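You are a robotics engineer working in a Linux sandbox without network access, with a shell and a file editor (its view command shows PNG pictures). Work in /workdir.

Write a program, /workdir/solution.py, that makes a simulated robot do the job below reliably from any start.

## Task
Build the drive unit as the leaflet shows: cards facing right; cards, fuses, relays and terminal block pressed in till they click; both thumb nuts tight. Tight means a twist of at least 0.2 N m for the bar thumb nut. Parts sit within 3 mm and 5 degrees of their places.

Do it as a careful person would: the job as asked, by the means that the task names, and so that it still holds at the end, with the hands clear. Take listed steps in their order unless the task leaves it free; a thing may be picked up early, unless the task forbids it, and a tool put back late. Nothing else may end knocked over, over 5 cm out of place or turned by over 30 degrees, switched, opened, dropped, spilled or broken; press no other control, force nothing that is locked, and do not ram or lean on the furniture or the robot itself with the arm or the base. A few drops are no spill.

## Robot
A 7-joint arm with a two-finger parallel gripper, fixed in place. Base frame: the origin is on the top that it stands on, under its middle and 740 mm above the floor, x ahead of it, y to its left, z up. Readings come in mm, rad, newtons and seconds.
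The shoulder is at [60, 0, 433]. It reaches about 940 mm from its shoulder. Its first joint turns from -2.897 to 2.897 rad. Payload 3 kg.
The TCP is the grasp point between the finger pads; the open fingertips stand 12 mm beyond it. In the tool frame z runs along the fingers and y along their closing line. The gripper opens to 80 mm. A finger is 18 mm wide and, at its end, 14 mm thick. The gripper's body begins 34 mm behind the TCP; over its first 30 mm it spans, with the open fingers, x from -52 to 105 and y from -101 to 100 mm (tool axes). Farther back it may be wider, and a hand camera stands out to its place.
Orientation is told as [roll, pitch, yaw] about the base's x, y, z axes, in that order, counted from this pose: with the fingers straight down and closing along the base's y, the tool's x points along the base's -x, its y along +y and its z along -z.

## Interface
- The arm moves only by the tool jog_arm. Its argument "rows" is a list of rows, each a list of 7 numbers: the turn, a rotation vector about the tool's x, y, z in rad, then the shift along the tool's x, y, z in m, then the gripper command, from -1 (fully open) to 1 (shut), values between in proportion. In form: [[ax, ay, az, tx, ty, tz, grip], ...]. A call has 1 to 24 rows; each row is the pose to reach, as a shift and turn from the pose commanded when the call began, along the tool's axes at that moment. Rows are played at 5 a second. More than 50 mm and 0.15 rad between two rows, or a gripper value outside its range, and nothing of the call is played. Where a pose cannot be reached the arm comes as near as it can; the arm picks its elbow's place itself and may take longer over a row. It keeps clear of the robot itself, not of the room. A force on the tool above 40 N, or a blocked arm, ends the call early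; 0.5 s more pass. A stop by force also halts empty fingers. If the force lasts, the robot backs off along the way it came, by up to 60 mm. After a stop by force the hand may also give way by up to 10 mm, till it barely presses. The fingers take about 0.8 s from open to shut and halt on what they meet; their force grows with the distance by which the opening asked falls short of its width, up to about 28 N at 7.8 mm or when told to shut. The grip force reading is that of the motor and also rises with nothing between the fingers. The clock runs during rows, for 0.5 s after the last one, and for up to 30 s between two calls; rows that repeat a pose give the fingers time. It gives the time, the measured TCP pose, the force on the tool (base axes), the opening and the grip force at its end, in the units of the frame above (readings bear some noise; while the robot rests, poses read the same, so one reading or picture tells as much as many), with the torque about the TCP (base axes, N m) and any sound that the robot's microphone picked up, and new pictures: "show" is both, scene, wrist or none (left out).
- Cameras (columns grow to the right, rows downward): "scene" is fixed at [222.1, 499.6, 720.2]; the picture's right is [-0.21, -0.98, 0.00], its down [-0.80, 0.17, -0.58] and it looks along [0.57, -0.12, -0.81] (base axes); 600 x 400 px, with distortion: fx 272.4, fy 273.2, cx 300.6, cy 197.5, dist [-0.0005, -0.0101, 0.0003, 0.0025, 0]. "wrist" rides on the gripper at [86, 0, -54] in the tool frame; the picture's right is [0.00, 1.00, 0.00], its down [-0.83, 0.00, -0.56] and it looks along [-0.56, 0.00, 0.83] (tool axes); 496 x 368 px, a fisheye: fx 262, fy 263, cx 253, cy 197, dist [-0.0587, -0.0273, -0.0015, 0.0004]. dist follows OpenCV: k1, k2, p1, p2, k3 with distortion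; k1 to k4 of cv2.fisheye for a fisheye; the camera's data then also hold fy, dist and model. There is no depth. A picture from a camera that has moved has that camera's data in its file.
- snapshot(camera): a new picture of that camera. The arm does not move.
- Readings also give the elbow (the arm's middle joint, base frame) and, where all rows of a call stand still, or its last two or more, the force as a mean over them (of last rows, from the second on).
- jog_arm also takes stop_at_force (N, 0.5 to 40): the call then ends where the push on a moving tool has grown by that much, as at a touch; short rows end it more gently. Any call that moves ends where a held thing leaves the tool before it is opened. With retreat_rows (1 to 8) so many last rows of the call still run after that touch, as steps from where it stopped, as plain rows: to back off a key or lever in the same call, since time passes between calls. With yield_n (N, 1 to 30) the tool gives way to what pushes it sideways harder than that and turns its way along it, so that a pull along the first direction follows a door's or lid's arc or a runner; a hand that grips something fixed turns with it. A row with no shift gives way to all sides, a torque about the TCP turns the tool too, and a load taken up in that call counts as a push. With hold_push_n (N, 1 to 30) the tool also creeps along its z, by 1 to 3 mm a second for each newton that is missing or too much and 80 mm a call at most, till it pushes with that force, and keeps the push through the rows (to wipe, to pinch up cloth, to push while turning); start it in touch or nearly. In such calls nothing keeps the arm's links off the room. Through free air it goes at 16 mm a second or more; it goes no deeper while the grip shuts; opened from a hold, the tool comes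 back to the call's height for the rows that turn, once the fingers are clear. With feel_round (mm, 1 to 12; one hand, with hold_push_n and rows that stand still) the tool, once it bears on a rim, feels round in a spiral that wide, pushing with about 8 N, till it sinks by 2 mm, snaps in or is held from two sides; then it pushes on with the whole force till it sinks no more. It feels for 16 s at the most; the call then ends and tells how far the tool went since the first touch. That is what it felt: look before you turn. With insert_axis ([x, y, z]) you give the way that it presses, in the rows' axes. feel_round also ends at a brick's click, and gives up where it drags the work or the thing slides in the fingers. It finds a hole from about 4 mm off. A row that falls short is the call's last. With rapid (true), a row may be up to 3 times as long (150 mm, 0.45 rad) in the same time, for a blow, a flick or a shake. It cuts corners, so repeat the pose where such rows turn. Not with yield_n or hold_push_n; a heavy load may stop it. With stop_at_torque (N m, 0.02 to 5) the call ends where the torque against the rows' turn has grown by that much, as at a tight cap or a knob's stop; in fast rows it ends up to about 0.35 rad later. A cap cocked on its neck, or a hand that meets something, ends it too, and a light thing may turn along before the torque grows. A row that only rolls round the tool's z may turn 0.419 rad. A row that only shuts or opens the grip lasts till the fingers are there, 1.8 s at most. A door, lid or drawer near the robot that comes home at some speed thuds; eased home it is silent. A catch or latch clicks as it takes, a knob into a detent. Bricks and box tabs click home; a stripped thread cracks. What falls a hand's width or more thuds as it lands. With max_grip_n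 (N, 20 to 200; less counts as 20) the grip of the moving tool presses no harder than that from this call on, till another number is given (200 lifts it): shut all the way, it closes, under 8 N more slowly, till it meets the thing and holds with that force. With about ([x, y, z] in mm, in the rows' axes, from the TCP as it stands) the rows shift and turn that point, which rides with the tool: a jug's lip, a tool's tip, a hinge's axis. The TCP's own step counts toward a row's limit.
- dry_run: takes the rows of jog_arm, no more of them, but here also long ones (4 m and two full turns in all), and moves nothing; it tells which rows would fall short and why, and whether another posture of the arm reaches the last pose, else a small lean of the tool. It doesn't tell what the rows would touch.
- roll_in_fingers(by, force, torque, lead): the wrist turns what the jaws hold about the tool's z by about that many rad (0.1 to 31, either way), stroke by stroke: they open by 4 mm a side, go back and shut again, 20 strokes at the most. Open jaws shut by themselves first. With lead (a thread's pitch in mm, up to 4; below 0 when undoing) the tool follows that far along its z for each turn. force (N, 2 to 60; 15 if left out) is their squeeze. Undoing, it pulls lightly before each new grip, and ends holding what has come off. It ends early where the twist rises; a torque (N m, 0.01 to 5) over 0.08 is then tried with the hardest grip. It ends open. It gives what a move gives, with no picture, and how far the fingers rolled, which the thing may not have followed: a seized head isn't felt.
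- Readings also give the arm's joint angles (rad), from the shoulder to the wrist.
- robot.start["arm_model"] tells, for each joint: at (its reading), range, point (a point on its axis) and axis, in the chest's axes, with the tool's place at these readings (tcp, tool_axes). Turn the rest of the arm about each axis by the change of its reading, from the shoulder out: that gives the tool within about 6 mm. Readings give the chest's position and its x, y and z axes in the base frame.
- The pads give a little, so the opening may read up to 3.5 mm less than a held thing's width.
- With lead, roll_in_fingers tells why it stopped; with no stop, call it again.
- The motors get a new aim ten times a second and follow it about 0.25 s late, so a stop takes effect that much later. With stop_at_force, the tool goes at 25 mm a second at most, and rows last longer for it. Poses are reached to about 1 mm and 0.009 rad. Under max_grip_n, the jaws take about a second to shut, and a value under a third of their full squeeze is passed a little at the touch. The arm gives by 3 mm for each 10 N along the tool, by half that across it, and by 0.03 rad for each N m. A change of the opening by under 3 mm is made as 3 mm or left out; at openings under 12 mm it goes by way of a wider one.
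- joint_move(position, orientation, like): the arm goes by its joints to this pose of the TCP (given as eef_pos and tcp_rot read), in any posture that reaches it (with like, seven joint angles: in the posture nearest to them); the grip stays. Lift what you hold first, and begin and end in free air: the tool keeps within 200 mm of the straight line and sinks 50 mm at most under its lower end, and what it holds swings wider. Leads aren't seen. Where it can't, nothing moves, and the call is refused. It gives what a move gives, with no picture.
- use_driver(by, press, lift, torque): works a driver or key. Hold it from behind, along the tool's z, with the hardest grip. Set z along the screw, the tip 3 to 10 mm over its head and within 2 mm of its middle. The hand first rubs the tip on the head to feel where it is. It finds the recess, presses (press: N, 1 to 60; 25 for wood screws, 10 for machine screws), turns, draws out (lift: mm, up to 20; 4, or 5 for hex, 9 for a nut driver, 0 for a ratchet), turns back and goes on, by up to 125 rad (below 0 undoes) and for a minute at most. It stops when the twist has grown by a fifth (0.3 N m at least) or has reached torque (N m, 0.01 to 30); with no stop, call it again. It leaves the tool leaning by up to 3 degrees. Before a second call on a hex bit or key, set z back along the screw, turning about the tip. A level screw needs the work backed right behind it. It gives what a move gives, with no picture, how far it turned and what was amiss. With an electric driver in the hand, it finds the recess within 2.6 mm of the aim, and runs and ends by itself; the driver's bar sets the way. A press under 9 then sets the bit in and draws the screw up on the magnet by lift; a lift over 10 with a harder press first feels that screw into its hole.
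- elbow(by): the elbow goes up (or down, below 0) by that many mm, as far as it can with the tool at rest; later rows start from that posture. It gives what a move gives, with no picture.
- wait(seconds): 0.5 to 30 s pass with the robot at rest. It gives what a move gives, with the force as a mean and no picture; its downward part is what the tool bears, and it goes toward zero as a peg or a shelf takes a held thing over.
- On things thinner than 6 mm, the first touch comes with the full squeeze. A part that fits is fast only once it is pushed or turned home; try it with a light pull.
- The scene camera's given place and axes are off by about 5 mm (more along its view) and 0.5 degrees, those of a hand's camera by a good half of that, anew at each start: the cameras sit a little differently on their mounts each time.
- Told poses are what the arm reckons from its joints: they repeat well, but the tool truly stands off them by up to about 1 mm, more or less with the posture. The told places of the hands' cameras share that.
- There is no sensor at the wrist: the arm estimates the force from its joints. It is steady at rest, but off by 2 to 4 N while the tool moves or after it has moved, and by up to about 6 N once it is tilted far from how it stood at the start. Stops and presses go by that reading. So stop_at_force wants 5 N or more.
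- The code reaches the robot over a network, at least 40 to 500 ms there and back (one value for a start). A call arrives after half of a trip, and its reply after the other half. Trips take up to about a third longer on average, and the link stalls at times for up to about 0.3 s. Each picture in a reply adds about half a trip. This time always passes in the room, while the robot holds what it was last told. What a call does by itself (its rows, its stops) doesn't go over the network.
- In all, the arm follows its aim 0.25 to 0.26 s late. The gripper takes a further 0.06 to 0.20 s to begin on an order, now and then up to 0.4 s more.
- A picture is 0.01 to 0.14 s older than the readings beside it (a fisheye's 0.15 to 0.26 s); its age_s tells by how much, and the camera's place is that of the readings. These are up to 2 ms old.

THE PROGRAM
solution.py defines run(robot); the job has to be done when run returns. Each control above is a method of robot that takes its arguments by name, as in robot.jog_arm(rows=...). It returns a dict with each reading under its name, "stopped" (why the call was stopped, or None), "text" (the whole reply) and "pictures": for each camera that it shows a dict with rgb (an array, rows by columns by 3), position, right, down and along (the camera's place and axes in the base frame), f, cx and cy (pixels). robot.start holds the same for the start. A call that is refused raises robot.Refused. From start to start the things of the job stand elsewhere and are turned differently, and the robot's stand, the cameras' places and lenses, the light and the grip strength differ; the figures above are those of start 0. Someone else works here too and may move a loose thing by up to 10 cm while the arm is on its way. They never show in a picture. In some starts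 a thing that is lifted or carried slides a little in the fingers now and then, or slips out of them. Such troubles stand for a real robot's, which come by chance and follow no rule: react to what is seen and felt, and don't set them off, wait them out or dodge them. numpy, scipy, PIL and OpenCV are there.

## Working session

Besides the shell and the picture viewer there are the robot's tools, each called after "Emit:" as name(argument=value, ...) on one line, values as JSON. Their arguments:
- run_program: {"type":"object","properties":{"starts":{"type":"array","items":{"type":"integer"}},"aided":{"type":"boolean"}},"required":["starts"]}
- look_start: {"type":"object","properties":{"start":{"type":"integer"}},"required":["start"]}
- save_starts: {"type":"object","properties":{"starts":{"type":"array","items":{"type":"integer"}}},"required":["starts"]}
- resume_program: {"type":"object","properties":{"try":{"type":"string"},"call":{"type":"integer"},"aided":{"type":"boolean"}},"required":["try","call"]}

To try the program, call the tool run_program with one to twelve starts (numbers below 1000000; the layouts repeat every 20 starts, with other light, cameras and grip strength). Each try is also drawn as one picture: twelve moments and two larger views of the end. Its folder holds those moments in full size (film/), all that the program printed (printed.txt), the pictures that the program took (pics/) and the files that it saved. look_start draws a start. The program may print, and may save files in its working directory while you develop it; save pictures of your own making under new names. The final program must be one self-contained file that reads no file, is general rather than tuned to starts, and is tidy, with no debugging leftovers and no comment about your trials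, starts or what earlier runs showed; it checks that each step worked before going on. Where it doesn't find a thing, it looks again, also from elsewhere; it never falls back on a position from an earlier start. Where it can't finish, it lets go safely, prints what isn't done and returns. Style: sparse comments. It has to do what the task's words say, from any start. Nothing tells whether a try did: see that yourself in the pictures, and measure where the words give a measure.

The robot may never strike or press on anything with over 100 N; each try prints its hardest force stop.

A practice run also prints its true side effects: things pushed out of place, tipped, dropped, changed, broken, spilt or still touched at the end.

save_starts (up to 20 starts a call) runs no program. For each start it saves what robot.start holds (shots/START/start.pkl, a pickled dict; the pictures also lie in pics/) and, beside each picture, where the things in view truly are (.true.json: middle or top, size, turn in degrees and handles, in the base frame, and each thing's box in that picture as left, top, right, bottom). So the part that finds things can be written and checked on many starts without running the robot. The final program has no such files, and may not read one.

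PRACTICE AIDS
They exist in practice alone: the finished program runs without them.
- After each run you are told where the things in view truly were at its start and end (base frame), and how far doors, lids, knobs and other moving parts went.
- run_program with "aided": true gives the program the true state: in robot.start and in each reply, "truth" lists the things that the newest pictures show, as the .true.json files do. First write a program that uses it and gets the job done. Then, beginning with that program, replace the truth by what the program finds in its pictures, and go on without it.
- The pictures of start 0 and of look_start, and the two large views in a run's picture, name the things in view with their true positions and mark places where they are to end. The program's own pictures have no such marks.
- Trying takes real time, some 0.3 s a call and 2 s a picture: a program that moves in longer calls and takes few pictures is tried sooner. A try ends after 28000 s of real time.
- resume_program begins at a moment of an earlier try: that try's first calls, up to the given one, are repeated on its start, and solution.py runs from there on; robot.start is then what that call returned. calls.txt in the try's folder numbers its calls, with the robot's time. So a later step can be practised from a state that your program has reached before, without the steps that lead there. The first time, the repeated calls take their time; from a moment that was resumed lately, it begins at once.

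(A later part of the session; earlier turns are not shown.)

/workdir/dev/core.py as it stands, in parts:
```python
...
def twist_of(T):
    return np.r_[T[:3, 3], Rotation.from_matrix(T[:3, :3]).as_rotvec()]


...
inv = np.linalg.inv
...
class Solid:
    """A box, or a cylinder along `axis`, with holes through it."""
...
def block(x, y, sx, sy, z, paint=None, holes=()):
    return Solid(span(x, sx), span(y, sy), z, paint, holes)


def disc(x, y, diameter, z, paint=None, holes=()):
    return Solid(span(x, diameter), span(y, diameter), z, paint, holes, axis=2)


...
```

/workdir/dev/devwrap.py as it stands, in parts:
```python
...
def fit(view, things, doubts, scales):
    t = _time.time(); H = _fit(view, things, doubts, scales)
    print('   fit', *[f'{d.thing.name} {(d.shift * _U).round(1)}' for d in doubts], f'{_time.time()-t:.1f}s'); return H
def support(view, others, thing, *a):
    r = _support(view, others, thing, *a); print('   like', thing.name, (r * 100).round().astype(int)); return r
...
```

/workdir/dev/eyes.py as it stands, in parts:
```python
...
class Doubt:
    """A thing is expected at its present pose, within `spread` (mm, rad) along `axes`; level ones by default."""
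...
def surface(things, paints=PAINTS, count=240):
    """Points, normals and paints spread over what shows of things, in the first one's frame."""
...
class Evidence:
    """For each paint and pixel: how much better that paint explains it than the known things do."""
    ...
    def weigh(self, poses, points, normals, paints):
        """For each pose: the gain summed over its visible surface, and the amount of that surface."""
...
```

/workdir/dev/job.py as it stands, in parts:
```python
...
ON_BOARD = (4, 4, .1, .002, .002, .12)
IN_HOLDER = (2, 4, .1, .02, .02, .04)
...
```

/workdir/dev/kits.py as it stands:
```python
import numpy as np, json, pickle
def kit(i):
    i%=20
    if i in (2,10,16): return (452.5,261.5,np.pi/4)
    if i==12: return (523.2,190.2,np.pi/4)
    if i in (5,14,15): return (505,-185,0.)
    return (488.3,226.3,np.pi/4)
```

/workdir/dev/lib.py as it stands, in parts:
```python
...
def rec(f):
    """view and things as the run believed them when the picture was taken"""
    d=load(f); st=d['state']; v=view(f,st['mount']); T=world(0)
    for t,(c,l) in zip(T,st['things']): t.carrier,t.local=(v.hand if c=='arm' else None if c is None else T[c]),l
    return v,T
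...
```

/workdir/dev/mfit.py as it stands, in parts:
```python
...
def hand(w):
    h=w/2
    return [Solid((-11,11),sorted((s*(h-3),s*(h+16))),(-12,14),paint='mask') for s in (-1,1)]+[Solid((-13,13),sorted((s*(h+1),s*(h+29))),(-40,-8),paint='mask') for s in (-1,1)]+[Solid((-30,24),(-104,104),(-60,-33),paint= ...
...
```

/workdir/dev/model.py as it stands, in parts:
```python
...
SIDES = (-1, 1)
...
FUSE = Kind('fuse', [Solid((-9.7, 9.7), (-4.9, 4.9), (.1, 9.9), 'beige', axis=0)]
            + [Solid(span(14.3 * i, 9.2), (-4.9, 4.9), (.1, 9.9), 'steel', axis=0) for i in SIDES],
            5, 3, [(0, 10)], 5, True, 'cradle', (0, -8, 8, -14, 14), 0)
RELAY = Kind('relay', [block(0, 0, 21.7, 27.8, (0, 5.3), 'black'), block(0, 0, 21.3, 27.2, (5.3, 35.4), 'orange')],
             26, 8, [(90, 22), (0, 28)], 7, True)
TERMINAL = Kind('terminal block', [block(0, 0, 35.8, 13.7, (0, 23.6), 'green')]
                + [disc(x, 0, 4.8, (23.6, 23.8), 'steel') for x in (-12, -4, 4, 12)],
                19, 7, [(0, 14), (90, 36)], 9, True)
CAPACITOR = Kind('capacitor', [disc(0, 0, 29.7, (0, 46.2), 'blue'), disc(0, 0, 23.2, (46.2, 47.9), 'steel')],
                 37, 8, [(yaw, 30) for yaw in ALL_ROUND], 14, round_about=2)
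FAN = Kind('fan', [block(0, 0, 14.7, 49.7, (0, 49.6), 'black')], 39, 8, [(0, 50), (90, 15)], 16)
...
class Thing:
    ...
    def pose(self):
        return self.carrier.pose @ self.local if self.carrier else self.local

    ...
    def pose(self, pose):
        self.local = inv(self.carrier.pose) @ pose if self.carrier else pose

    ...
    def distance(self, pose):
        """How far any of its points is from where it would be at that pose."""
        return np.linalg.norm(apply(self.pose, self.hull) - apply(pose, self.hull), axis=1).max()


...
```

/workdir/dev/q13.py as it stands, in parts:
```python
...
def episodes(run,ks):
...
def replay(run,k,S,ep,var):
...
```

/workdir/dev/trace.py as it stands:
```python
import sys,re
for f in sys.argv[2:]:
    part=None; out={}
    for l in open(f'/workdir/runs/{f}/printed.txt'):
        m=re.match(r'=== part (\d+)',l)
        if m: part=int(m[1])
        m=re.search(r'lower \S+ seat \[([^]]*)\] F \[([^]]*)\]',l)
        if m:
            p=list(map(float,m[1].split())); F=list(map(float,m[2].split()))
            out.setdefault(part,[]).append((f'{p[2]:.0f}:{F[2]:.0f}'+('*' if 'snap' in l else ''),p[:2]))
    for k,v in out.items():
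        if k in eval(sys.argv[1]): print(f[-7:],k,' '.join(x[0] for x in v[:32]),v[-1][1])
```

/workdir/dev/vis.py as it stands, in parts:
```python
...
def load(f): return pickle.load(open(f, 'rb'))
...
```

```bash
cd /workdir/dev; export OMP_NUM_THREADS=1 OPENBLAS_NUM_THREADS=1; sed -i 's/452.5,261.5/452.6,261.65/;s/523.2,190.2/523.25,190.95/;s/488.3,226.3/487.95,226.35/' kits.py; python - <<'E'
import json,glob
for f in glob.glob('/workdir/shots/11/pics/*true.json'):
    J=json.load(open(f)); J=J if isinstance(J,list) else J.get('things',J); print(f[-24:],[(t['name'][:8],t.get('centre')) for t in J])
E
(python q13.py "[{},{'board':(1.5,1.5,1.5,.004,.004,.01)}]" > /tmp/a.txt &  python q13.py "[{'board':(1.5,1.5,1.5,.004,.004,.01),'ch':(2,2,1.5,.006,.006,.02)},{'board':(1.5,1.5,1.5,.004,.004,.01),'ch':(2,2,.3,.001,.001,.02)}]" > /tmp/b.txt; wait); cat /tmp/a.txt /tmp/b.txt
```

```text
pics/000_wrist.true.json [('smoothin', [571.0, 434.0, 32.0]), ('cooling ', [624.0, 487.0, 33.0]), ('card cla', [576.0, 139.0, 20.0]), ('cartridg', [705.0, 292.0, 21.0]), ('brake re', [659.0, 331.0, 26.0]), ('brake re', [701.0, 373.0, 26.0]), ('terminal', [627.0, 391.0, 20.0]), ('processo', [225.0, 45.0, 44.0]), ('axis dri', [264.0, 84.0, 44.0]), ('axis dri', [301.0, 121.0, 44.0]), ('axis dri', [308.0, -34.0, 44.0]), ('axis dri', [345.0, 3.0, 44.0]), ('axis dri', [382.0, 40.0, 44.0]), ('bar thum', [744.0, 416.0, 16.0]), ('bar thum', [698.0, 462.0, 16.0]), ('drive un', [265.0, 439.0, 133.0])]
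pics/000_scene.true.json [('smoothin', [571.0, 434.0, 32.0]), ('cooling ', [624.0, 487.0, 33.0]), ('card cla', [576.0, 139.0, 20.0]), ('cartridg', [705.0, 292.0, 21.0]), ('brake re', [659.0, 331.0, 26.0]), ('brake re', [701.0, 373.0, 26.0]), ('terminal', [627.0, 391.0, 20.0]), ('processo', [225.0, 45.0, 44.0]), ('axis dri', [264.0, 84.0, 44.0]), ('axis dri', [301.0, 121.0, 44.0]), ('axis dri', [308.0, -34.0, 44.0]), ('axis dri', [345.0, 3.0, 44.0]), ('axis dri', [382.0, 40.0, 44.0]), ('bar thum', [744.0, 416.0, 16.0]), ('bar thum', [698.0, 462.0, 16.0]), ('drive un', [265.0, 439.0, 133.0])]
{} mean [ 0.53  0.32  0.02  0.   -0.    0.  ] sd [0.59 0.25 0.33 0.   0.   0.  ] 
  x [ 0.7  0.9  0.3 -0.8  1.2 -0.6  0.9  1.4  0.7  0.2  0.6  0.3  1.2  0.4  0.2 -0.1  1.   1.2]
{'board': (1.5, 1.5, 1.5, 0.004, 0.004, 0.01)} mean [ 0.62  0.31 -0.   -0.09  0.02  0.07] sd [0.43 0.27 0.28 0.39 0.14 0.33] 
  x [ 0.4  0.7  0.5 -0.2  0.8 -0.1  0.4  1.4  0.9  0.7  0.5  1.1  0.9 -0.   0.6  0.4  0.8  1.3]
{'board': (1.5, 1.5, 1.5, 0.004, 0.004, 0.01), 'ch': (2, 2, 1.5, 0.006, 0.006, 0.02)} mean [ 0.62  0.32 -0.   -0.09  0.02  0.07] sd [0.44 0.27 0.29 0.39 0.14 0.33] 
  x [ 0.4  0.7  0.5 -0.2  0.8 -0.1  0.4  1.4  0.9  0.7  0.5  1.1  0.9 -0.   0.6  0.4  0.8  1.3]
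{'board': (1.5, 1.5, 1.5, 0.004, 0.004, 0.01), 'ch': (2, 2, 0.3, 0.001, 0.001, 0.02)} mean [ 0.62  0.32  0.   -0.09  0.02  0.07] sd [0.44 0.27 0.29 0.39 0.14 0.33] 
  x [ 0.4  0.7  0.5 -0.2  0.8 -0.1  0.4  1.4  1.   0.7  0.5  1.1  0.9 -0.   0.6  0.5  0.8  1.3]
```

```bash
cd /workdir/dev; export OMP_NUM_THREADS=1 OPENBLAS_NUM_THREADS=1; cat > q15.py <<'E'
"""joint fit at pick: part offset from its nominal home"""
from lib import *
import sys,glob
ks=eval(sys.argv[1]); runs=[f'016_start{i}' for i in (0,2,5)]+[f'018_start{i}' for i in (3,4,10,15,12)]
E={}
for run in runs:
    seen={}
    for f in sorted(glob.glob(f'../runs/{run}/v*.pkl')):
        d=load(f)
        if d['who'][-2]!='pick': continue
        v,T=rec(f); tcp=v.hand.pose[:3,3]
        k=min([i for i in range(16) if T[2+i].carrier is T[0]],key=lambda i:np.linalg.norm((T[2+i].pose[:3,3]-tcp)[:2]))
        seen[k]=seen.get(k,0)+1
        if k not in ks or seen[k]>2: continue
        p=T[2+k]; fit(v,T,[Doubt(p,IN_HOLDER if p.kind.rest=='holder' else ON_BOARD),Doubt(T[0],(1.5,1.5,1.5,.004,.004,.01))],(2,1))
        E.setdefault((k,seen[k]),[]).append(twist_of(inv(p.home)@p.local)*U)
for k,e in sorted(E.items()): print(k,'mean',np.mean(e,0).round(2),'sd',np.std(e,0).round(2))
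E
(python q15.py "range(7)" > /tmp/a.txt &  python q15.py "range(7,16)" > /tmp/b.txt; wait); cat /tmp/a.txt /tmp/b.txt
```

```text
(0, 1) mean [-0.18 -0.14  0.    0.   -0.1  -0.59] sd [0.08 0.04 0.   0.   0.07 4.  ]
(0, 2) mean [-0.18 -0.03  0.01 -0.   -0.03  3.65] sd [0.19 0.09 0.01 0.   0.12 5.8 ]
(1, 1) mean [-0.12 -0.17  0.01  0.   -0.04 -5.74] sd [0.07 0.05 0.01 0.   0.05 4.39]
(1, 2) mean [-0.42 -0.19  0.03  0.    0.15  5.07] sd [0.14 0.11 0.01 0.   0.24 4.39]
(2, 1) mean [ 0.03  0.4  -0.01  2.89  0.01 -3.78] sd [0.05 0.12 0.01 0.3  0.14 2.7 ]
(2, 2) mean [ 0.13  0.7  -0.01  4.18  0.55  0.36] sd [0.1  0.09 0.02 0.69 0.26 3.93]
(3, 1) mean [ 0.19  0.2  -0.02  2.9   0.27 -2.77] sd [0.06 0.08 0.01 0.28 0.27 2.12]
(3, 2) mean [ 0.19  0.53 -0.07  4.63  0.24  3.49] sd [0.06 0.07 0.03 1.32 0.25 2.72]
(4, 1) mean [ 0.32  0.13 -0.01  0.32  0.63  1.8 ] sd [0.17 0.23 0.01 0.17 0.22 2.25]
(4, 2) mean [ 0.6   0.1  -0.    0.02  2.07  3.69] sd [0.24 0.28 0.01 0.17 0.41 3.3 ]
(5, 1) mean [ 0.42  0.36  0.01  0.49 -0.04 -0.  ] sd [0.25 0.15 0.03 0.65 0.4  0.  ]
(5, 2) mean [ 0.6   0.53  0.09  1.2  -0.7  -0.  ] sd [0.21 0.24 0.06 1.28 0.87 0.  ]
(6, 1) mean [-0.24  0.53 -0.01 -0.36  0.45  2.92] sd [0.08 0.04 0.07 0.59 0.94 3.6 ]
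(6, 2) mean [-0.24  0.47  0.1   0.6   0.66  3.36] sd [0.2  0.14 0.19 0.91 1.67 2.25]
(7, 1) mean [-0.65  0.2  -0.05  2.14  8.48  1.82] sd [0.31 0.12 0.02 1.16 6.38 1.83]
(7, 2) mean [-0.3   0.1  -0.09 -2.19  4.29 -1.23] sd [0.14 0.11 0.02 2.53 2.75 2.57]
(8, 1) mean [-0.56  0.03 -0.06 -2.7  11.37  2.49] sd [0.27 0.22 0.01 4.4  6.34 1.36]
(8, 2) mean [-0.1   0.07 -0.08 -6.4   2.82 -4.12] sd [0.21 0.14 0.03 2.17 2.69 2.73]
(9, 1) mean [-0.58 -0.08 -0.08 -0.34  6.22  1.05] sd [0.42 0.09 0.03 1.74 4.25 5.59]
(9, 2) mean [-0.33 -0.15 -0.19 -5.02  2.92 -3.56] sd [0.22 0.08 0.11 1.99 4.39 4.64]
(10, 1) mean [-0.28  0.2  -0.08 -0.25  4.41  2.02] sd [0.18 0.13 0.02 1.99 4.02 1.58]
(10, 2) mean [-0.25  0.18 -0.29 -3.63  2.01  3.51] sd [0.23 0.13 0.08 1.17 4.69 1.88]
(11, 1) mean [-0.7   0.04 -0.08 -1.21  9.51 -2.67] sd [0.49 0.1  0.03 1.32 9.36 2.41]
(11, 2) mean [-0.64 -0.03 -0.22 -4.61  8.71 -8.15] sd [0.22 0.07 0.04 1.28 3.34 3.22]
(12, 1) mean [-0.52  0.25 -0.11  1.29  8.55 -3.52] sd [0.34 0.25 0.03 1.24 9.37 5.19]
(12, 2) mean [ -0.54   0.47  -0.28   3.81  13.89 -15.69] sd [ 0.33  0.39  0.07  4.42 10.88 11.54]
(13, 1) mean [ 0.28  0.19 -0.07 -0.01  2.74 -2.7 ] sd [0.14 0.13 0.07 0.08 0.54 0.62]
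(13, 2) mean [ 0.14  0.14 -0.06  0.03  5.98 -2.39] sd [0.2  0.12 0.12 0.13 1.66 1.08]
(14, 1) mean [ 0.2  -0.04 -0.03 -0.02  0.39  0.  ] sd [0.28 0.12 0.02 0.15 0.42 0.  ]
(14, 2) mean [ 0.37  0.14 -0.06 -0.26  0.95  0.  ] sd [0.35 0.14 0.02 0.46 1.22 0.  ]
(15, 1) mean [-0.55  0.25 -0.03  0.21 -0.19 -0.  ] sd [0.2  0.53 0.02 0.24 0.19 0.  ]
(15, 2) mean [-1.17 -1.1  -0.03  0.03 -0.53  0.  ] sd [0.51 2.01 0.02 0.3  0.42 0.  ]
```

```bash
cd /workdir/dev; export OMP_NUM_THREADS=1 OPENBLAS_NUM_THREADS=1; cat > q16.py <<'E'
import sys,lib
from lib import *
r,rc,L,cap=eval(sys.argv[1])
FUSE.solids[:]=[Solid((cap-L,L-cap),(-r,r),(5-r,5+r),'beige',axis=0)]+[Solid(sorted((i*(L-cap),i*L)),(-rc,rc),(5-rc,5+rc),'steel',axis=0) for i in SIDES]
print(sys.argv[1]); sys.argv[1]='(0,1)'; exec(open('q15.py').read())
sys.argv[1]="[{'board':(1.5,1.5,1.5,.004,.004,.01)}]"; exec(open('q13.py').read())
E
(for v in 5,5,19,9.2 4.8,5,19,9.2; do python q16.py $v; done > /tmp/a.txt &  for v in 5,5,19,8.8 5.1,5.1,19.2,9.2; do python q16.py $v; done > /tmp/b.txt; wait); cat /tmp/a.txt /tmp/b.txt | cut -c1-150
```

```text
5,5,19,9.2
(0, 1) mean [-0.15 -0.13 -0.01 -0.   -0.03  0.37] sd [0.1  0.04 0.   0.   0.06 3.98]
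(0, 2) mean [-0.14 -0.06 -0.   -0.    0.14  2.45] sd [0.22 0.08 0.01 0.   0.15 5.04]
(1, 1) mean [-0.11 -0.16 -0.01  0.    0.07 -2.86] sd [0.09 0.06 0.01 0.   0.07 3.84]
(1, 2) mean [-0.37 -0.19  0.01  0.    0.25  5.16] sd [0.2  0.08 0.01 0.   0.27 2.43]
{'board': (1.5, 1.5, 1.5, 0.004, 0.004, 0.01)} mean [ 0.56  0.28  0.06 -0.05  0.    0.06] sd [0.49 0.28 0.29 0.41 0.12 0.33] 
  x [ 0.4  0.5  0.3 -0.5  0.6 -0.2  0.3  1.5  1.   0.7  0.5  1.1  0.9 -0.   0.5  0.4  0.7  1.3]
4.8,5,19,9.2
(0, 1) mean [-0.18 -0.16  0.    0.   -0.02  2.16] sd [0.12 0.04 0.   0.   0.06 4.39]
(0, 2) mean [-0.13 -0.06  0.   -0.    0.14  3.48] sd [0.2  0.13 0.01 0.   0.1  7.63]
(1, 1) mean [-0.12 -0.19  0.01 -0.    0.07 -3.99] sd [0.11 0.05 0.01 0.   0.11 3.91]
(1, 2) mean [-0.3  -0.18  0.02  0.    0.11  5.56] sd [0.2  0.12 0.01 0.   0.25 4.15]
{'board': (1.5, 1.5, 1.5, 0.004, 0.004, 0.01)} mean [ 0.53  0.25  0.13 -0.01  0.01  0.06] sd [0.49 0.29 0.31 0.38 0.14 0.33] 
  x [ 0.3  0.4  0.3 -0.5  0.7 -0.3  0.3  1.5  0.7  0.6  0.5  1.   0.9 -0.1  0.5  0.5  0.7  1.3]
5,5,19,8.8
(0, 1) mean [-0.14 -0.13 -0.01 -0.    0.03  1.93] sd [0.14 0.03 0.   0.   0.05 3.57]
(0, 2) mean [-0.12 -0.06 -0.   -0.    0.11  2.67] sd [0.22 0.07 0.01 0.   0.13 4.62]
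(1, 1) mean [-0.13 -0.16 -0.01  0.    0.16 -2.02] sd [0.14 0.06 0.01 0.   0.08 3.43]
(1, 2) mean [-0.4  -0.19  0.01 -0.    0.26  4.97] sd [0.2  0.08 0.01 0.   0.26 2.51]
{'board': (1.5, 1.5, 1.5, 0.004, 0.004, 0.01)} mean [ 0.56  0.25  0.11 -0.05  0.    0.05] sd [0.5  0.29 0.33 0.43 0.13 0.33] 
  x [ 0.2  0.6  0.3 -0.5  0.6 -0.2  0.2  1.5  0.9  0.8  0.5  1.1  1.  -0.1  0.5  0.5  0.8  1.3]
5.1,5.1,19.2,9.2
(0, 1) mean [-0.05 -0.15 -0.02 -0.    0.03  2.92] sd [0.15 0.06 0.   0.   0.05 4.2 ]
(0, 2) mean [-0.06 -0.08 -0.02 -0.    0.35  0.48] sd [0.27 0.05 0.01 0.   0.34 3.82]
(1, 1) mean [ 0.01 -0.17 -0.02 -0.    0.19 -0.24] sd [0.14 0.07 0.01 0.   0.09 4.17]
(1, 2) mean [-0.16 -0.2  -0.01 -0.    0.31  4.35] sd [0.29 0.07 0.01 0.   0.27 1.95]
{'board': (1.5, 1.5, 1.5, 0.004, 0.004, 0.01)} mean [ 0.42  0.33  0.28  0.08 -0.02  0.04] sd [0.59 0.43 0.33 0.45 0.12 0.33] 
  x [ 0.2  0.2  0.1 -0.8  0.4 -0.5  0.   1.5  1.   0.7  0.6  1.1  1.  -0.3  0.4  0.2  0.7  1.1]
```

```bash
cd /workdir/dev; export OMP_NUM_THREADS=1 OPENBLAS_NUM_THREADS=1; B="'board':(1.5,1.5,1.5,.004,.004,.01)"; (python q13.py "[{$B,'hand':(.6,1.2,.4,.01,.03,.01)},{$B,'hand':(1,1.2,.3,.01,.03,.02)},{$B,'hand':(1,1.2,.3,.01,.008,.02)}]" > /tmp/a.txt &  python q13.py "[{$B,'hand':(.5,1.2,.3,.01,.02,.01)},{$B,'hand':(.05,1.2,.1,.01,.003,.01)},{$B,'hand':(2,1.2,.6,.01,.06,.02)}]" > /tmp/b.txt; wait); cat /tmp/a.txt /tmp/b.txt | sed 's/.board.: ([^)]*)//'
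```

```text
{, 'hand': (0.6, 1.2, 0.4, 0.01, 0.03, 0.01)} mean [ 0.4   0.23  0.21 -0.09  0.02  0.07] sd [0.39 0.24 0.32 0.39 0.14 0.33] 
  x [ 0.2  0.6  0.4 -0.4  0.5 -0.2  0.2  1.1  0.8  0.6  0.4  0.8  0.5 -0.2  0.3  0.1  0.6  0.8]
{, 'hand': (1, 1.2, 0.3, 0.01, 0.03, 0.02)} mean [ 0.28  0.24  0.29 -0.09  0.02  0.07] sd [0.35 0.26 0.32 0.39 0.14 0.33] 
  x [-0.1  0.5  0.3 -0.4  0.4 -0.2  0.2  1.   0.5  0.5  0.3  0.7  0.1 -0.1  0.1  0.2  0.4  0.7]
{, 'hand': (1, 1.2, 0.3, 0.01, 0.008, 0.02)} mean [ 0.28  0.27  0.23 -0.09  0.02  0.07] sd [0.36 0.27 0.32 0.39 0.14 0.33] 
  x [ 0.   0.6  0.4 -0.3  0.5 -0.2 -0.   1.   0.5  0.5  0.2  0.7  0.1 -0.1 -0.   0.1  0.3  0.8]
{, 'hand': (0.5, 1.2, 0.3, 0.01, 0.02, 0.01)} mean [ 0.39  0.25  0.24 -0.09  0.02  0.07] sd [0.38 0.28 0.31 0.39 0.14 0.33] 
  x [ 0.1  0.6  0.3 -0.3  0.5 -0.2  0.2  1.2  0.7  0.6  0.4  0.8  0.5 -0.1  0.3  0.2  0.6  0.8]
{, 'hand': (0.05, 1.2, 0.1, 0.01, 0.003, 0.01)} mean [ 0.62  0.26  0.28 -0.09  0.02  0.07] sd [0.45 0.32 0.32 0.39 0.14 0.33] 
  x [ 0.4  0.7  0.4 -0.2  0.8 -0.1  0.4  1.5  1.   0.7  0.5  1.1  1.   0.   0.6  0.4  0.8  1.3]
{, 'hand': (2, 1.2, 0.6, 0.01, 0.06, 0.02)} mean [ 0.42  0.24  0.22 -0.09  0.02  0.07] sd [0.55 0.25 0.36 0.39 0.14 0.33] 
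  x [ 0.3  0.6  0.6 -0.4  0.6 -0.4  0.1  0.8  1.1  0.6  0.3  0.6  0.3 -0.3  0.2 -0.2  0.9  1.8]
```

```bash
cd /workdir/dev; export OMP_NUM_THREADS=1 OPENBLAS_NUM_THREADS=1; cat > q17.py <<'E'
from q13 import *
import q13
runs=[f'016_start{i}' for i in (0,2)]+[f'018_start{i}' for i in (3,4,10,15)]
B=(1.5,1.5,1.5,.004,.004,.01)
for ks in eval(sys.argv[1]):
    EP={r:episodes(r,ks) for r in runs}; sw=.04 if 7<=ks[0]<=12 else .008
    q13.ON_BOARD=IN_HOLDER if sw>.01 else ON_BOARD
    for var in [{'hand':(.3,1.2,.6,.01,sw,.01)},{'board':B,'hand':(.3,1.2,.6,.01,sw,.01)},{'board':B,'hand':(1,1.2,.3,.01,max(sw,.015),.02)}]:
        e=np.array([replay(r,k,S,ep,var) for r,(S,o) in EP.items() for k,ep in o.items()])
        print(ks,'board' in var,var['hand'][0],'mean',e.mean(0).round(2)[:3],'sd',e.std(0).round(2)[:3],'max',abs(e).max(0).round(1)[:3],flush=True)
E
(python q17.py "[(2,3),(4,),(5,),(6,),(13,)]" > /tmp/a.txt &  python q17.py "[(7,8),(11,12),(14,15)]" > /tmp/b.txt; wait); cat /tmp/a.txt /tmp/b.txt
```

```text
(2, 3) False 0.3 mean [ 0.15 -0.47  0.04] sd [0.27 0.32 0.4 ] max [0.7 0.9 0.7]
(2, 3) True 0.3 mean [ 0.15 -0.6   0.17] sd [0.27 0.28 0.41] max [0.6 1.  0.9]
(2, 3) True 1 mean [ 0.14 -0.79  0.49] sd [0.26 0.29 0.43] max [0.7 1.2 1.2]
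(4,) False 0.3 mean [-0.21  0.29  0.38] sd [0.32 0.39 0.23] max [0.7 0.7 0.6]
(4,) True 0.3 mean [-0.45  0.3   0.54] sd [0.27 0.39 0.21] max [0.8 0.7 0.8]
(4,) True 1 mean [-0.59  0.26  0.64] sd [0.31 0.38 0.22] max [1.  0.6 1. ]
(5,) False 0.3 mean [-0.27 -0.14 -0.17] sd [0.35 0.59 0.2 ] max [0.9 1.3 0.4]
(5,) True 0.3 mean [-0.23 -0.1  -0.21] sd [0.34 0.51 0.23] max [0.7 1.1 0.5]
(5,) True 1 mean [-0.21 -0.04 -0.22] sd [0.26 0.42 0.23] max [0.6 0.8 0.5]
(6,) False 0.3 mean [-0.09 -0.08  0.37] sd [0.35 0.33 0.18] max [0.5 0.6 0.5]
(6,) True 0.3 mean [-0.1  -0.08  0.37] sd [0.33 0.33 0.19] max [0.5 0.6 0.6]
(6,) True 1 mean [-0.06 -0.07  0.44] sd [0.42 0.33 0.17] max [0.7 0.6 0.6]
(13,) False 0.3 mean [ 0.62 -0.15 -0.07] sd [0.25 0.31 0.24] max [1.1 0.8 0.5]
(13,) True 0.3 mean [ 0.62 -0.15 -0.07] sd [0.25 0.31 0.2 ] max [1.1 0.8 0.5]
(13,) True 1 mean [ 0.63 -0.14  0.1 ] sd [0.25 0.31 0.16] max [1.1 0.8 0.3]
(7, 8) False 0.3 mean [-0.02  0.53  0.18] sd [0.4  0.59 0.87] max [0.9 1.7 2.4]
(7, 8) True 0.3 mean [-0.07  0.54  0.34] sd [0.38 0.67 0.77] max [0.8 1.8 1.9]
(7, 8) True 1 mean [-0.09  0.64  0.37] sd [0.48 0.67 1.16] max [1.  2.  3.2]
(11, 12) False 0.3 mean [ 0.43 -0.12  0.48] sd [0.24 0.26 0.24] max [0.8 0.5 0.8]
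(11, 12) True 0.3 mean [ 0.41 -0.12  0.52] sd [0.25 0.26 0.26] max [0.8 0.5 0.9]
(11, 12) True 1 mean [ 0.66 -0.01  0.16] sd [0.21 0.25 0.21] max [1.1 0.4 0.6]
(14, 15) False 0.3 mean [ 0.33 -0.52  0.63] sd [0.85 0.64 0.33] max [1.6 1.5 1.3]
(14, 15) True 0.3 mean [ 0.78 -0.61  0.39] sd [0.71 0.69 0.48] max [1.8 1.9 1.1]
(14, 15) True 1 mean [ 0.6  -0.75  0.63] sd [1.11 0.85 0.71] max [2.4 2.3 1.4]
```

```bash
cd /workdir/dev; export OMP_NUM_THREADS=1 OPENBLAS_NUM_THREADS=1; cat > q18.py <<'E'
import sys
from lib import *
h,g=eval(sys.argv[1])
RELAY.solids[:]=[block(0,0,22-g,28-g,(0,5.3),'black'),block(0,0,21.6-g,27.5-g,(5.3,36-h),'orange')]
TERMINAL.solids[:]=[block(0,0,36-g,14-g,(0,24-h),'green')]+[disc(x,0,4.8,(24-h,24.2-h),'steel') for x in (-12,-4,4,12)]
CAPACITOR.solids[:]=[disc(0,0,30-g,(0,46.8-h),'blue'),disc(0,0,23.2,(46.8-h,48.3-h),'steel')]
FAN.solids[:]=[block(0,0,15-g,50-g,(0,50-h),'black')]
print(sys.argv[1]); sys.argv[1]='(2,3,4,5,6)'; exec(open('q15.py').read().replace("print(k,'mean',np.mean(e,0).round(2),'sd',np.std(e,0).round(2))","print(k,np.mean(e,0).round(2)[:2],end=' ')")); print()
E
(for v in 0,0 0,.3; do python q18.py $v; done > /tmp/a.txt &  for v in -.3,0 .3,0; do python q18.py $v; done > /tmp/b.txt; wait); cat /tmp/a.txt /tmp/b.txt | cut -c1-250
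```

```text
0,0
(2, 1) [0.01 0.14] (2, 2) [0.11 0.85] (3, 1) [ 0.16 -0.18] (3, 2) [0.17 0.71] (4, 1) [0.19 0.2 ] (4, 2) [0.4  0.15] (5, 1) [0.37 0.23] (5, 2) [0.61 0.46] (6, 1) [-0.28  0.58] (6, 2) [-0.19  0.53] 
0,.3
(2, 1) [0.03 0.13] (2, 2) [0.13 0.69] (3, 1) [ 0.17 -0.32] (3, 2) [0.19 0.53] (4, 1) [0.16 0.11] (4, 2) [0.33 0.09] (5, 1) [0.33 0.23] (5, 2) [0.45 0.42] (6, 1) [-0.31  0.54] (6, 2) [-0.27  0.47] 
-.3,0
(2, 1) [ 0.02 -0.13] (2, 2) [0.11 0.84] (3, 1) [ 0.16 -0.54] (3, 2) [0.16 0.48] (4, 1) [0.07 0.19] (4, 2) [0.2  0.14] (5, 1) [0.3  0.14] (5, 2) [0.51 0.33] (6, 1) [-0.33  0.59] (6, 2) [-0.19  0.51] 
.3,0
(2, 1) [0.   0.35] (2, 2) [0.12 0.83] (3, 1) [0.17 0.01] (3, 2) [0.17 0.68] (4, 1) [0.29 0.22] (4, 2) [0.59 0.16] (5, 1) [0.45 0.32] (5, 2) [0.73 0.54] (6, 1) [-0.24  0.58] (6, 2) [-0.15  0.51] 
```

```bash
cd /workdir/dev; export OMP_NUM_THREADS=1 OPENBLAS_NUM_THREADS=1; for k in 2 3 4 5 6 7 9 13 14; do python trace.py "[$k]" 018_start3 018_start4 018_start10 018_start15 | cut -c4-190; done; grep -B3 DOUBT ../runs/018_start[34]/printed.txt | cut -c1-130
```

```text
art3 2 8:2 7:4 6:7 5:10 4:12 4:14 1:11* 0:13 0:6 [0.0, 0.6]
art4 2 8:1 7:4 6:7 5:11 4:12 3:15 1:11* 0:12 0:16 0:6 [0.3, 0.3]
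rt10 2 8:1 7:3 6:7 6:10 5:12 2:10* 1:10 1:14 1:6 [0.2, 0.2]
rt15 2 9:3 7:4 6:9 5:11 5:14 4:15 1:13* 1:16 1:7 [0.3, 0.3]
art3 3 8:1 7:4 6:7 5:9 5:12 4:14 1:10* 0:13 0:6 [-0.1, 0.1]
art4 3 8:-2 7:3 6:4 6:8 4:12 4:15 1:12* 0:13 0:7 [0.4, 0.6]
rt10 3 9:1 7:3 6:7 6:10 5:11 4:14 1:10* 1:14 1:4 [-0.1, 0.4]
rt15 3 8:2 7:5 6:8 6:10 5:12 4:15 4:16 1:13* 1:17 1:7 [0.2, 0.1]
art3 4 10:1 8:1 6:0 4:0 2:1 2:5 1:7 1:11 1:17 0:17* 0:8 [0.7, -0.2]
art4 4 10:-2 8:1 6:2 4:1 2:-1 1:2 1:4 1:9 1:14 0:15* 0:6 [0.6, -0.4]
rt10 4 11:-0 8:0 6:0 4:-0 3:-1 2:2 2:7 2:12 2:14 1:17* 1:6 [-0.0, -0.5]
rt15 4 10:2 9:1 7:3 4:1 2:2 2:5 2:10 1:14 1:16 0:20* 0:8 [0.6, -0.2]
art3 5 15:1 13:1 10:1 7:2 5:2 3:2 1:1 1:6 1:8 1:13 1:8 [0.5, -0.0]
art4 5 14:0 13:-1 11:1 9:0 6:-0 4:1 2:1 1:0 -0:4 -0:8 -0:13 -0:4 [0.6, 0.0]
rt10 5 15:-2 14:-2 11:-2 9:-1 6:-0 4:-1 2:-1 1:2 1:5 0:10 1:3 [0.4, 0.2]
rt15 5 15:1 13:1 12:1 10:2 7:2 4:3 2:1 1:5 1:8 1:13 1:6 [0.4, -0.2]
art3 6 16:2 15:2 13:3 9:1 5:1 4:1 1:2 0:4 0:10 0:12 0:8 [0.4, 0.4]
art4 6 18:-0 15:0 13:1 11:-1 8:-0 6:2 3:-0 1:0 1:4 0:5 0:10 0:6 [0.8, 0.2]
rt10 6 17:0 14:1 13:1 9:1 6:1 4:2 2:1 1:1 0:6 0:10 0:6 [0.2, -0.4]
rt15 6 18:-0 15:0 14:0 11:1 8:2 5:3 3:3 2:4 0:4 0:8 -0:13 0:6 [0.2, -0.1]
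art3 7 44:2 42:2 40:2 33:3 28:7 20:6 14:7 9:6 6:8 5:10 4:12 3:13 1:11* -0:12 -1:18 -0:2 [0.1, -0.9]
art4 7 45:2 42:2 41:1 39:2 32:5 26:6 19:5 13:6 9:7 7:7 5:11 4:13 2:12 0:11* 0:14 0:3 [0.7, -0.5]
rt10 7 44:-1 42:-1 41:0 39:-0 32:2 26:5 19:5 12:5 9:5 6:7 5:10 4:11 2:10 1:11* 1:14 1:4 [0.2, -1.1]
rt15 7 44:2 42:1 40:1 38:2 32:4 26:7 18:8 13:6 8:7 6:10 5:12 4:14 2:13 1:12* 1:16 1:7 [0.2, -0.0]
art3 9 44:0 42:0 40:-0 33:0 26:1 20:0 14:5 10:6 7:6 5:8 4:10 3:12 2:14 0:13* 0:5 [0.4, 0.2]
art4 9 45:2 43:2 41:2 39:1 32:0 25:2 17:1 13:6 9:7 6:8 5:12 4:13 3:15 1:13 0:12* 0:16 0:7 [0.3, -0.1]
rt10 9 44:-0 43:-0 41:-0 39:-0 32:0 25:1 18:1 13:5 10:6 7:7 5:10 5:12 3:11 1:11* 0:14 0:2 [0.3, -0.2]
rt15 9 44:2 42:2 41:2 38:1 32:2 25:2 18:2 13:7 9:7 6:7 5:12 4:13 4:15 1:12* 0:14 0:18 0:7 [0.7, -0.0]
art3 13 20:0 18:1 16:-0 11:0 7:0 4:0 3:1 1:1 0:5 0:11 0:1 [-0.0, -0.3]
art4 13 20:-2 18:-1 16:-2 11:-0 7:-2 5:-0 3:-1 0:-1 0:2 0:9 0:3 [0.3, -0.0]
rt10 13 20:-1 18:-0 15:-1 12:-0 7:-0 4:-1 3:-1 1:1 0:3 0:7 0:14 0:3 [-0.1, 0.0]
rt15 13 20:2 18:1 17:0 14:1 9:3 6:2 4:2 2:2 0:2 0:7 0:13 0:4 [0.3, -0.2]
art3 14 -88:3 -90:2 -91:2 -93:4 -93:6 -93:12 -93:8 12:1 10:1 9:6 6:0 6:6 6:14 6:1 [-1.0, 0.4]
art4 14 -87:-2 -90:0 -92:0 -93:-1 -93:2 -93:7 -93:3 12:-0 10:-1 9:4 6:-2 6:5 6:15 6:-0 [-0.6, -0.0]
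rt10 14 -87:-1 -89:-0 -91:-1 -92:2 -92:7 -92:2 12:-2 10:-1 8:-1 6:3 6:11 6:2 [-0.5, 0.2]
rt15 14 -88:2 -89:2 -91:2 -92:6 -92:8 -92:12 -92:8 12:2 10:2 8:3 7:2 6:6 6:12 6:5 [0.3, 0.1]
../runs/018_start3/printed.txt-213 345s look.look 1 tcp [130.8  29.6  83.8] F [ 1.7 -1.4  0.7] w 55.5 
../runs/018_start3/printed.txt-   fit fan [  1.5   0.7  -9.5   8.  -23.1  11.6] 0.4s
../runs/018_start3/printed.txt-   like fan [1]
../runs/018_start3/printed.txt:DOUBT
--
../runs/018_start4/printed.txt-219 357s look.look 1 tcp [128.9  30.   84.4] F [-1.2 -0.1 -0.5] w 56.6 
../runs/018_start4/printed.txt-   fit fan [  0.8   0.4  -9.9   6.3 -18.4   6.8] 0.4s
../runs/018_start4/printed.txt-   like fan [1]
../runs/018_start4/printed.txt:DOUBT
```

```bash
cd /workdir/dev; export OMP_NUM_THREADS=1 OPENBLAS_NUM_THREADS=1; cat > q19.py <<'E'
"""presence scores: the part being picked (present), and vacated homes near it (absent)"""
from lib import *
import sys,glob
E={}
for run in sys.argv[1:]:
    for f in sorted(glob.glob(f'../runs/{run}/v*.pkl')):
        d=load(f)
        if d['who'][-2] not in('pick',): continue
        v,T=rec(f); tcp=v.hand.pose[:3,3]
        on=[i for i in range(16) if T[2+i].carrier is T[0]]
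        k=min(on,key=lambda i:np.linalg.norm((T[2+i].pose[:3,3]-tcp)[:2]))
        gone=[i for i in range(16) if i not in on and np.linalg.norm(((T[0].pose@T[2+i].home)[:3,3]-tcp)[:2])<75]
        for i in [k]+gone:
            p=T[2+i]; keep=p.carrier,p.local
            if i!=k: p.carrier,p.local=T[0],p.home
            before=p.pose; fit(v,T,[Doubt(p,IN_HOLDER if p.kind.rest=='holder' else ON_BOARD)],(4,2,1)); o=[t for t in T if t is not p]
            g,s=Evidence(v,o).weigh(p.pose[None],*surface([p]))
            E.setdefault((p.name,i==k),[]).append((support(v,o,p)[0],g[0]/max(s[0],5),p.distance(before)))
            p.carrier,p.local=keep
for k,e in sorted(E.items()):
    e=np.array(e); print(k,len(e),'support',e[:,0].min().round(2),e[:,0].max().round(2),'colour',e[:,1].min().round(2),e[:,1].max().round(2),'moved',e[:,2].min().round(1),e[:,2].max().round(1))
E
(python q19.py 018_start{3,10,14,12} 016_start5 > /tmp/a.txt &  python q19.py 018_start{4,15} 016_start{0,2} > /tmp/b.txt; wait); cat /tmp/a.txt /tmp/b.txt | sort
```

```text
('axis card', False) 18 support -0.19 0.13 colour -1.98 -1.79 moved 0.6 5.6
('axis card', False) 24 support -0.28 0.12 colour -1.99 -1.62 moved 1.3 6.8
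('axis card', True) 30 support 0.6 0.77 colour 0.42 1.51 moved 0.3 1.4
('axis card', True) 40 support 0.58 0.77 colour 0.53 1.46 moved 0.2 2.0
('capacitor', False) 10 support 0.0 0.21 colour -2.0 -0.57 moved 1.6 12.7
('capacitor', False) 12 support -0.8 0.18 colour -2.0 -1.97 moved 2.3 10.1
('capacitor', True) 6 support 0.68 0.81 colour 0.4 1.41 moved 0.4 1.3
('capacitor', True) 8 support 0.68 0.8 colour 0.29 1.48 moved 0.4 1.0
('clamp bar', True) 6 support 0.67 0.72 colour 0.58 1.43 moved 0.2 0.9
('clamp bar', True) 8 support 0.65 0.72 colour 0.87 1.58 moved 0.1 0.7
('fan', True) 6 support 0.53 0.71 colour 0.74 1.96 moved 0.1 0.6
('fan', True) 8 support 0.53 0.71 colour 0.74 1.73 moved 0.2 0.8
('fuse', False) 20 support -0.86 0.12 colour -1.39 -0.29 moved 0.6 3.6
('fuse', False) 26 support -1.01 0.12 colour -1.48 0.21 moved 0.5 6.6
('fuse', True) 16 support 0.15 0.47 colour 0.59 1.44 moved 0.2 1.0
('fuse', True) 18 support 0.06 0.48 colour 0.58 1.31 moved 0.2 1.0
('processor card', False) 6 support -0.7 0.23 colour -2.0 -1.95 moved 2.4 8.8
('processor card', False) 8 support -0.54 0.2 colour -2.0 -1.92 moved 2.2 3.6
('processor card', True) 6 support 0.67 0.77 colour 0.57 1.6 moved 0.5 0.9
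('processor card', True) 8 support 0.67 0.79 colour 0.43 1.56 moved 0.4 1.3
('relay', False) 26 support -0.21 0.23 colour -2.0 -0.35 moved 0.3 13.5
('relay', False) 35 support -0.26 0.23 colour -2.0 -0.4 moved 0.3 13.1
('relay', True) 12 support 0.7 0.8 colour 0.37 1.65 moved 0.1 0.9
('relay', True) 16 support 0.7 0.8 colour 0.1 1.78 moved 0.3 0.9
('terminal block', False) 16 support -0.76 0.23 colour -2.0 -1.93 moved 1.3 5.4
('terminal block', False) 19 support -0.29 0.4 colour -2.0 -1.61 moved 1.5 6.8
('terminal block', True) 6 support 0.69 0.75 colour 0.27 0.71 moved 0.3 0.8
('terminal block', True) 8 support 0.68 0.75 colour 0.3 0.76 moved 0.2 0.8
('thumb nut', False) 4 support 0.01 0.1 colour -2.0 -2.0 moved 0.6 3.2
('thumb nut', False) 6 support 0.02 0.19 colour -2.0 -2.0 moved 1.3 2.6
('thumb nut', True) 20 support 0.63 0.77 colour 0.13 1.8 moved 0.2 2.2
('thumb nut', True) 29 support 0.6 0.8 colour -1.5 1.77 moved 0.1 1.8
```

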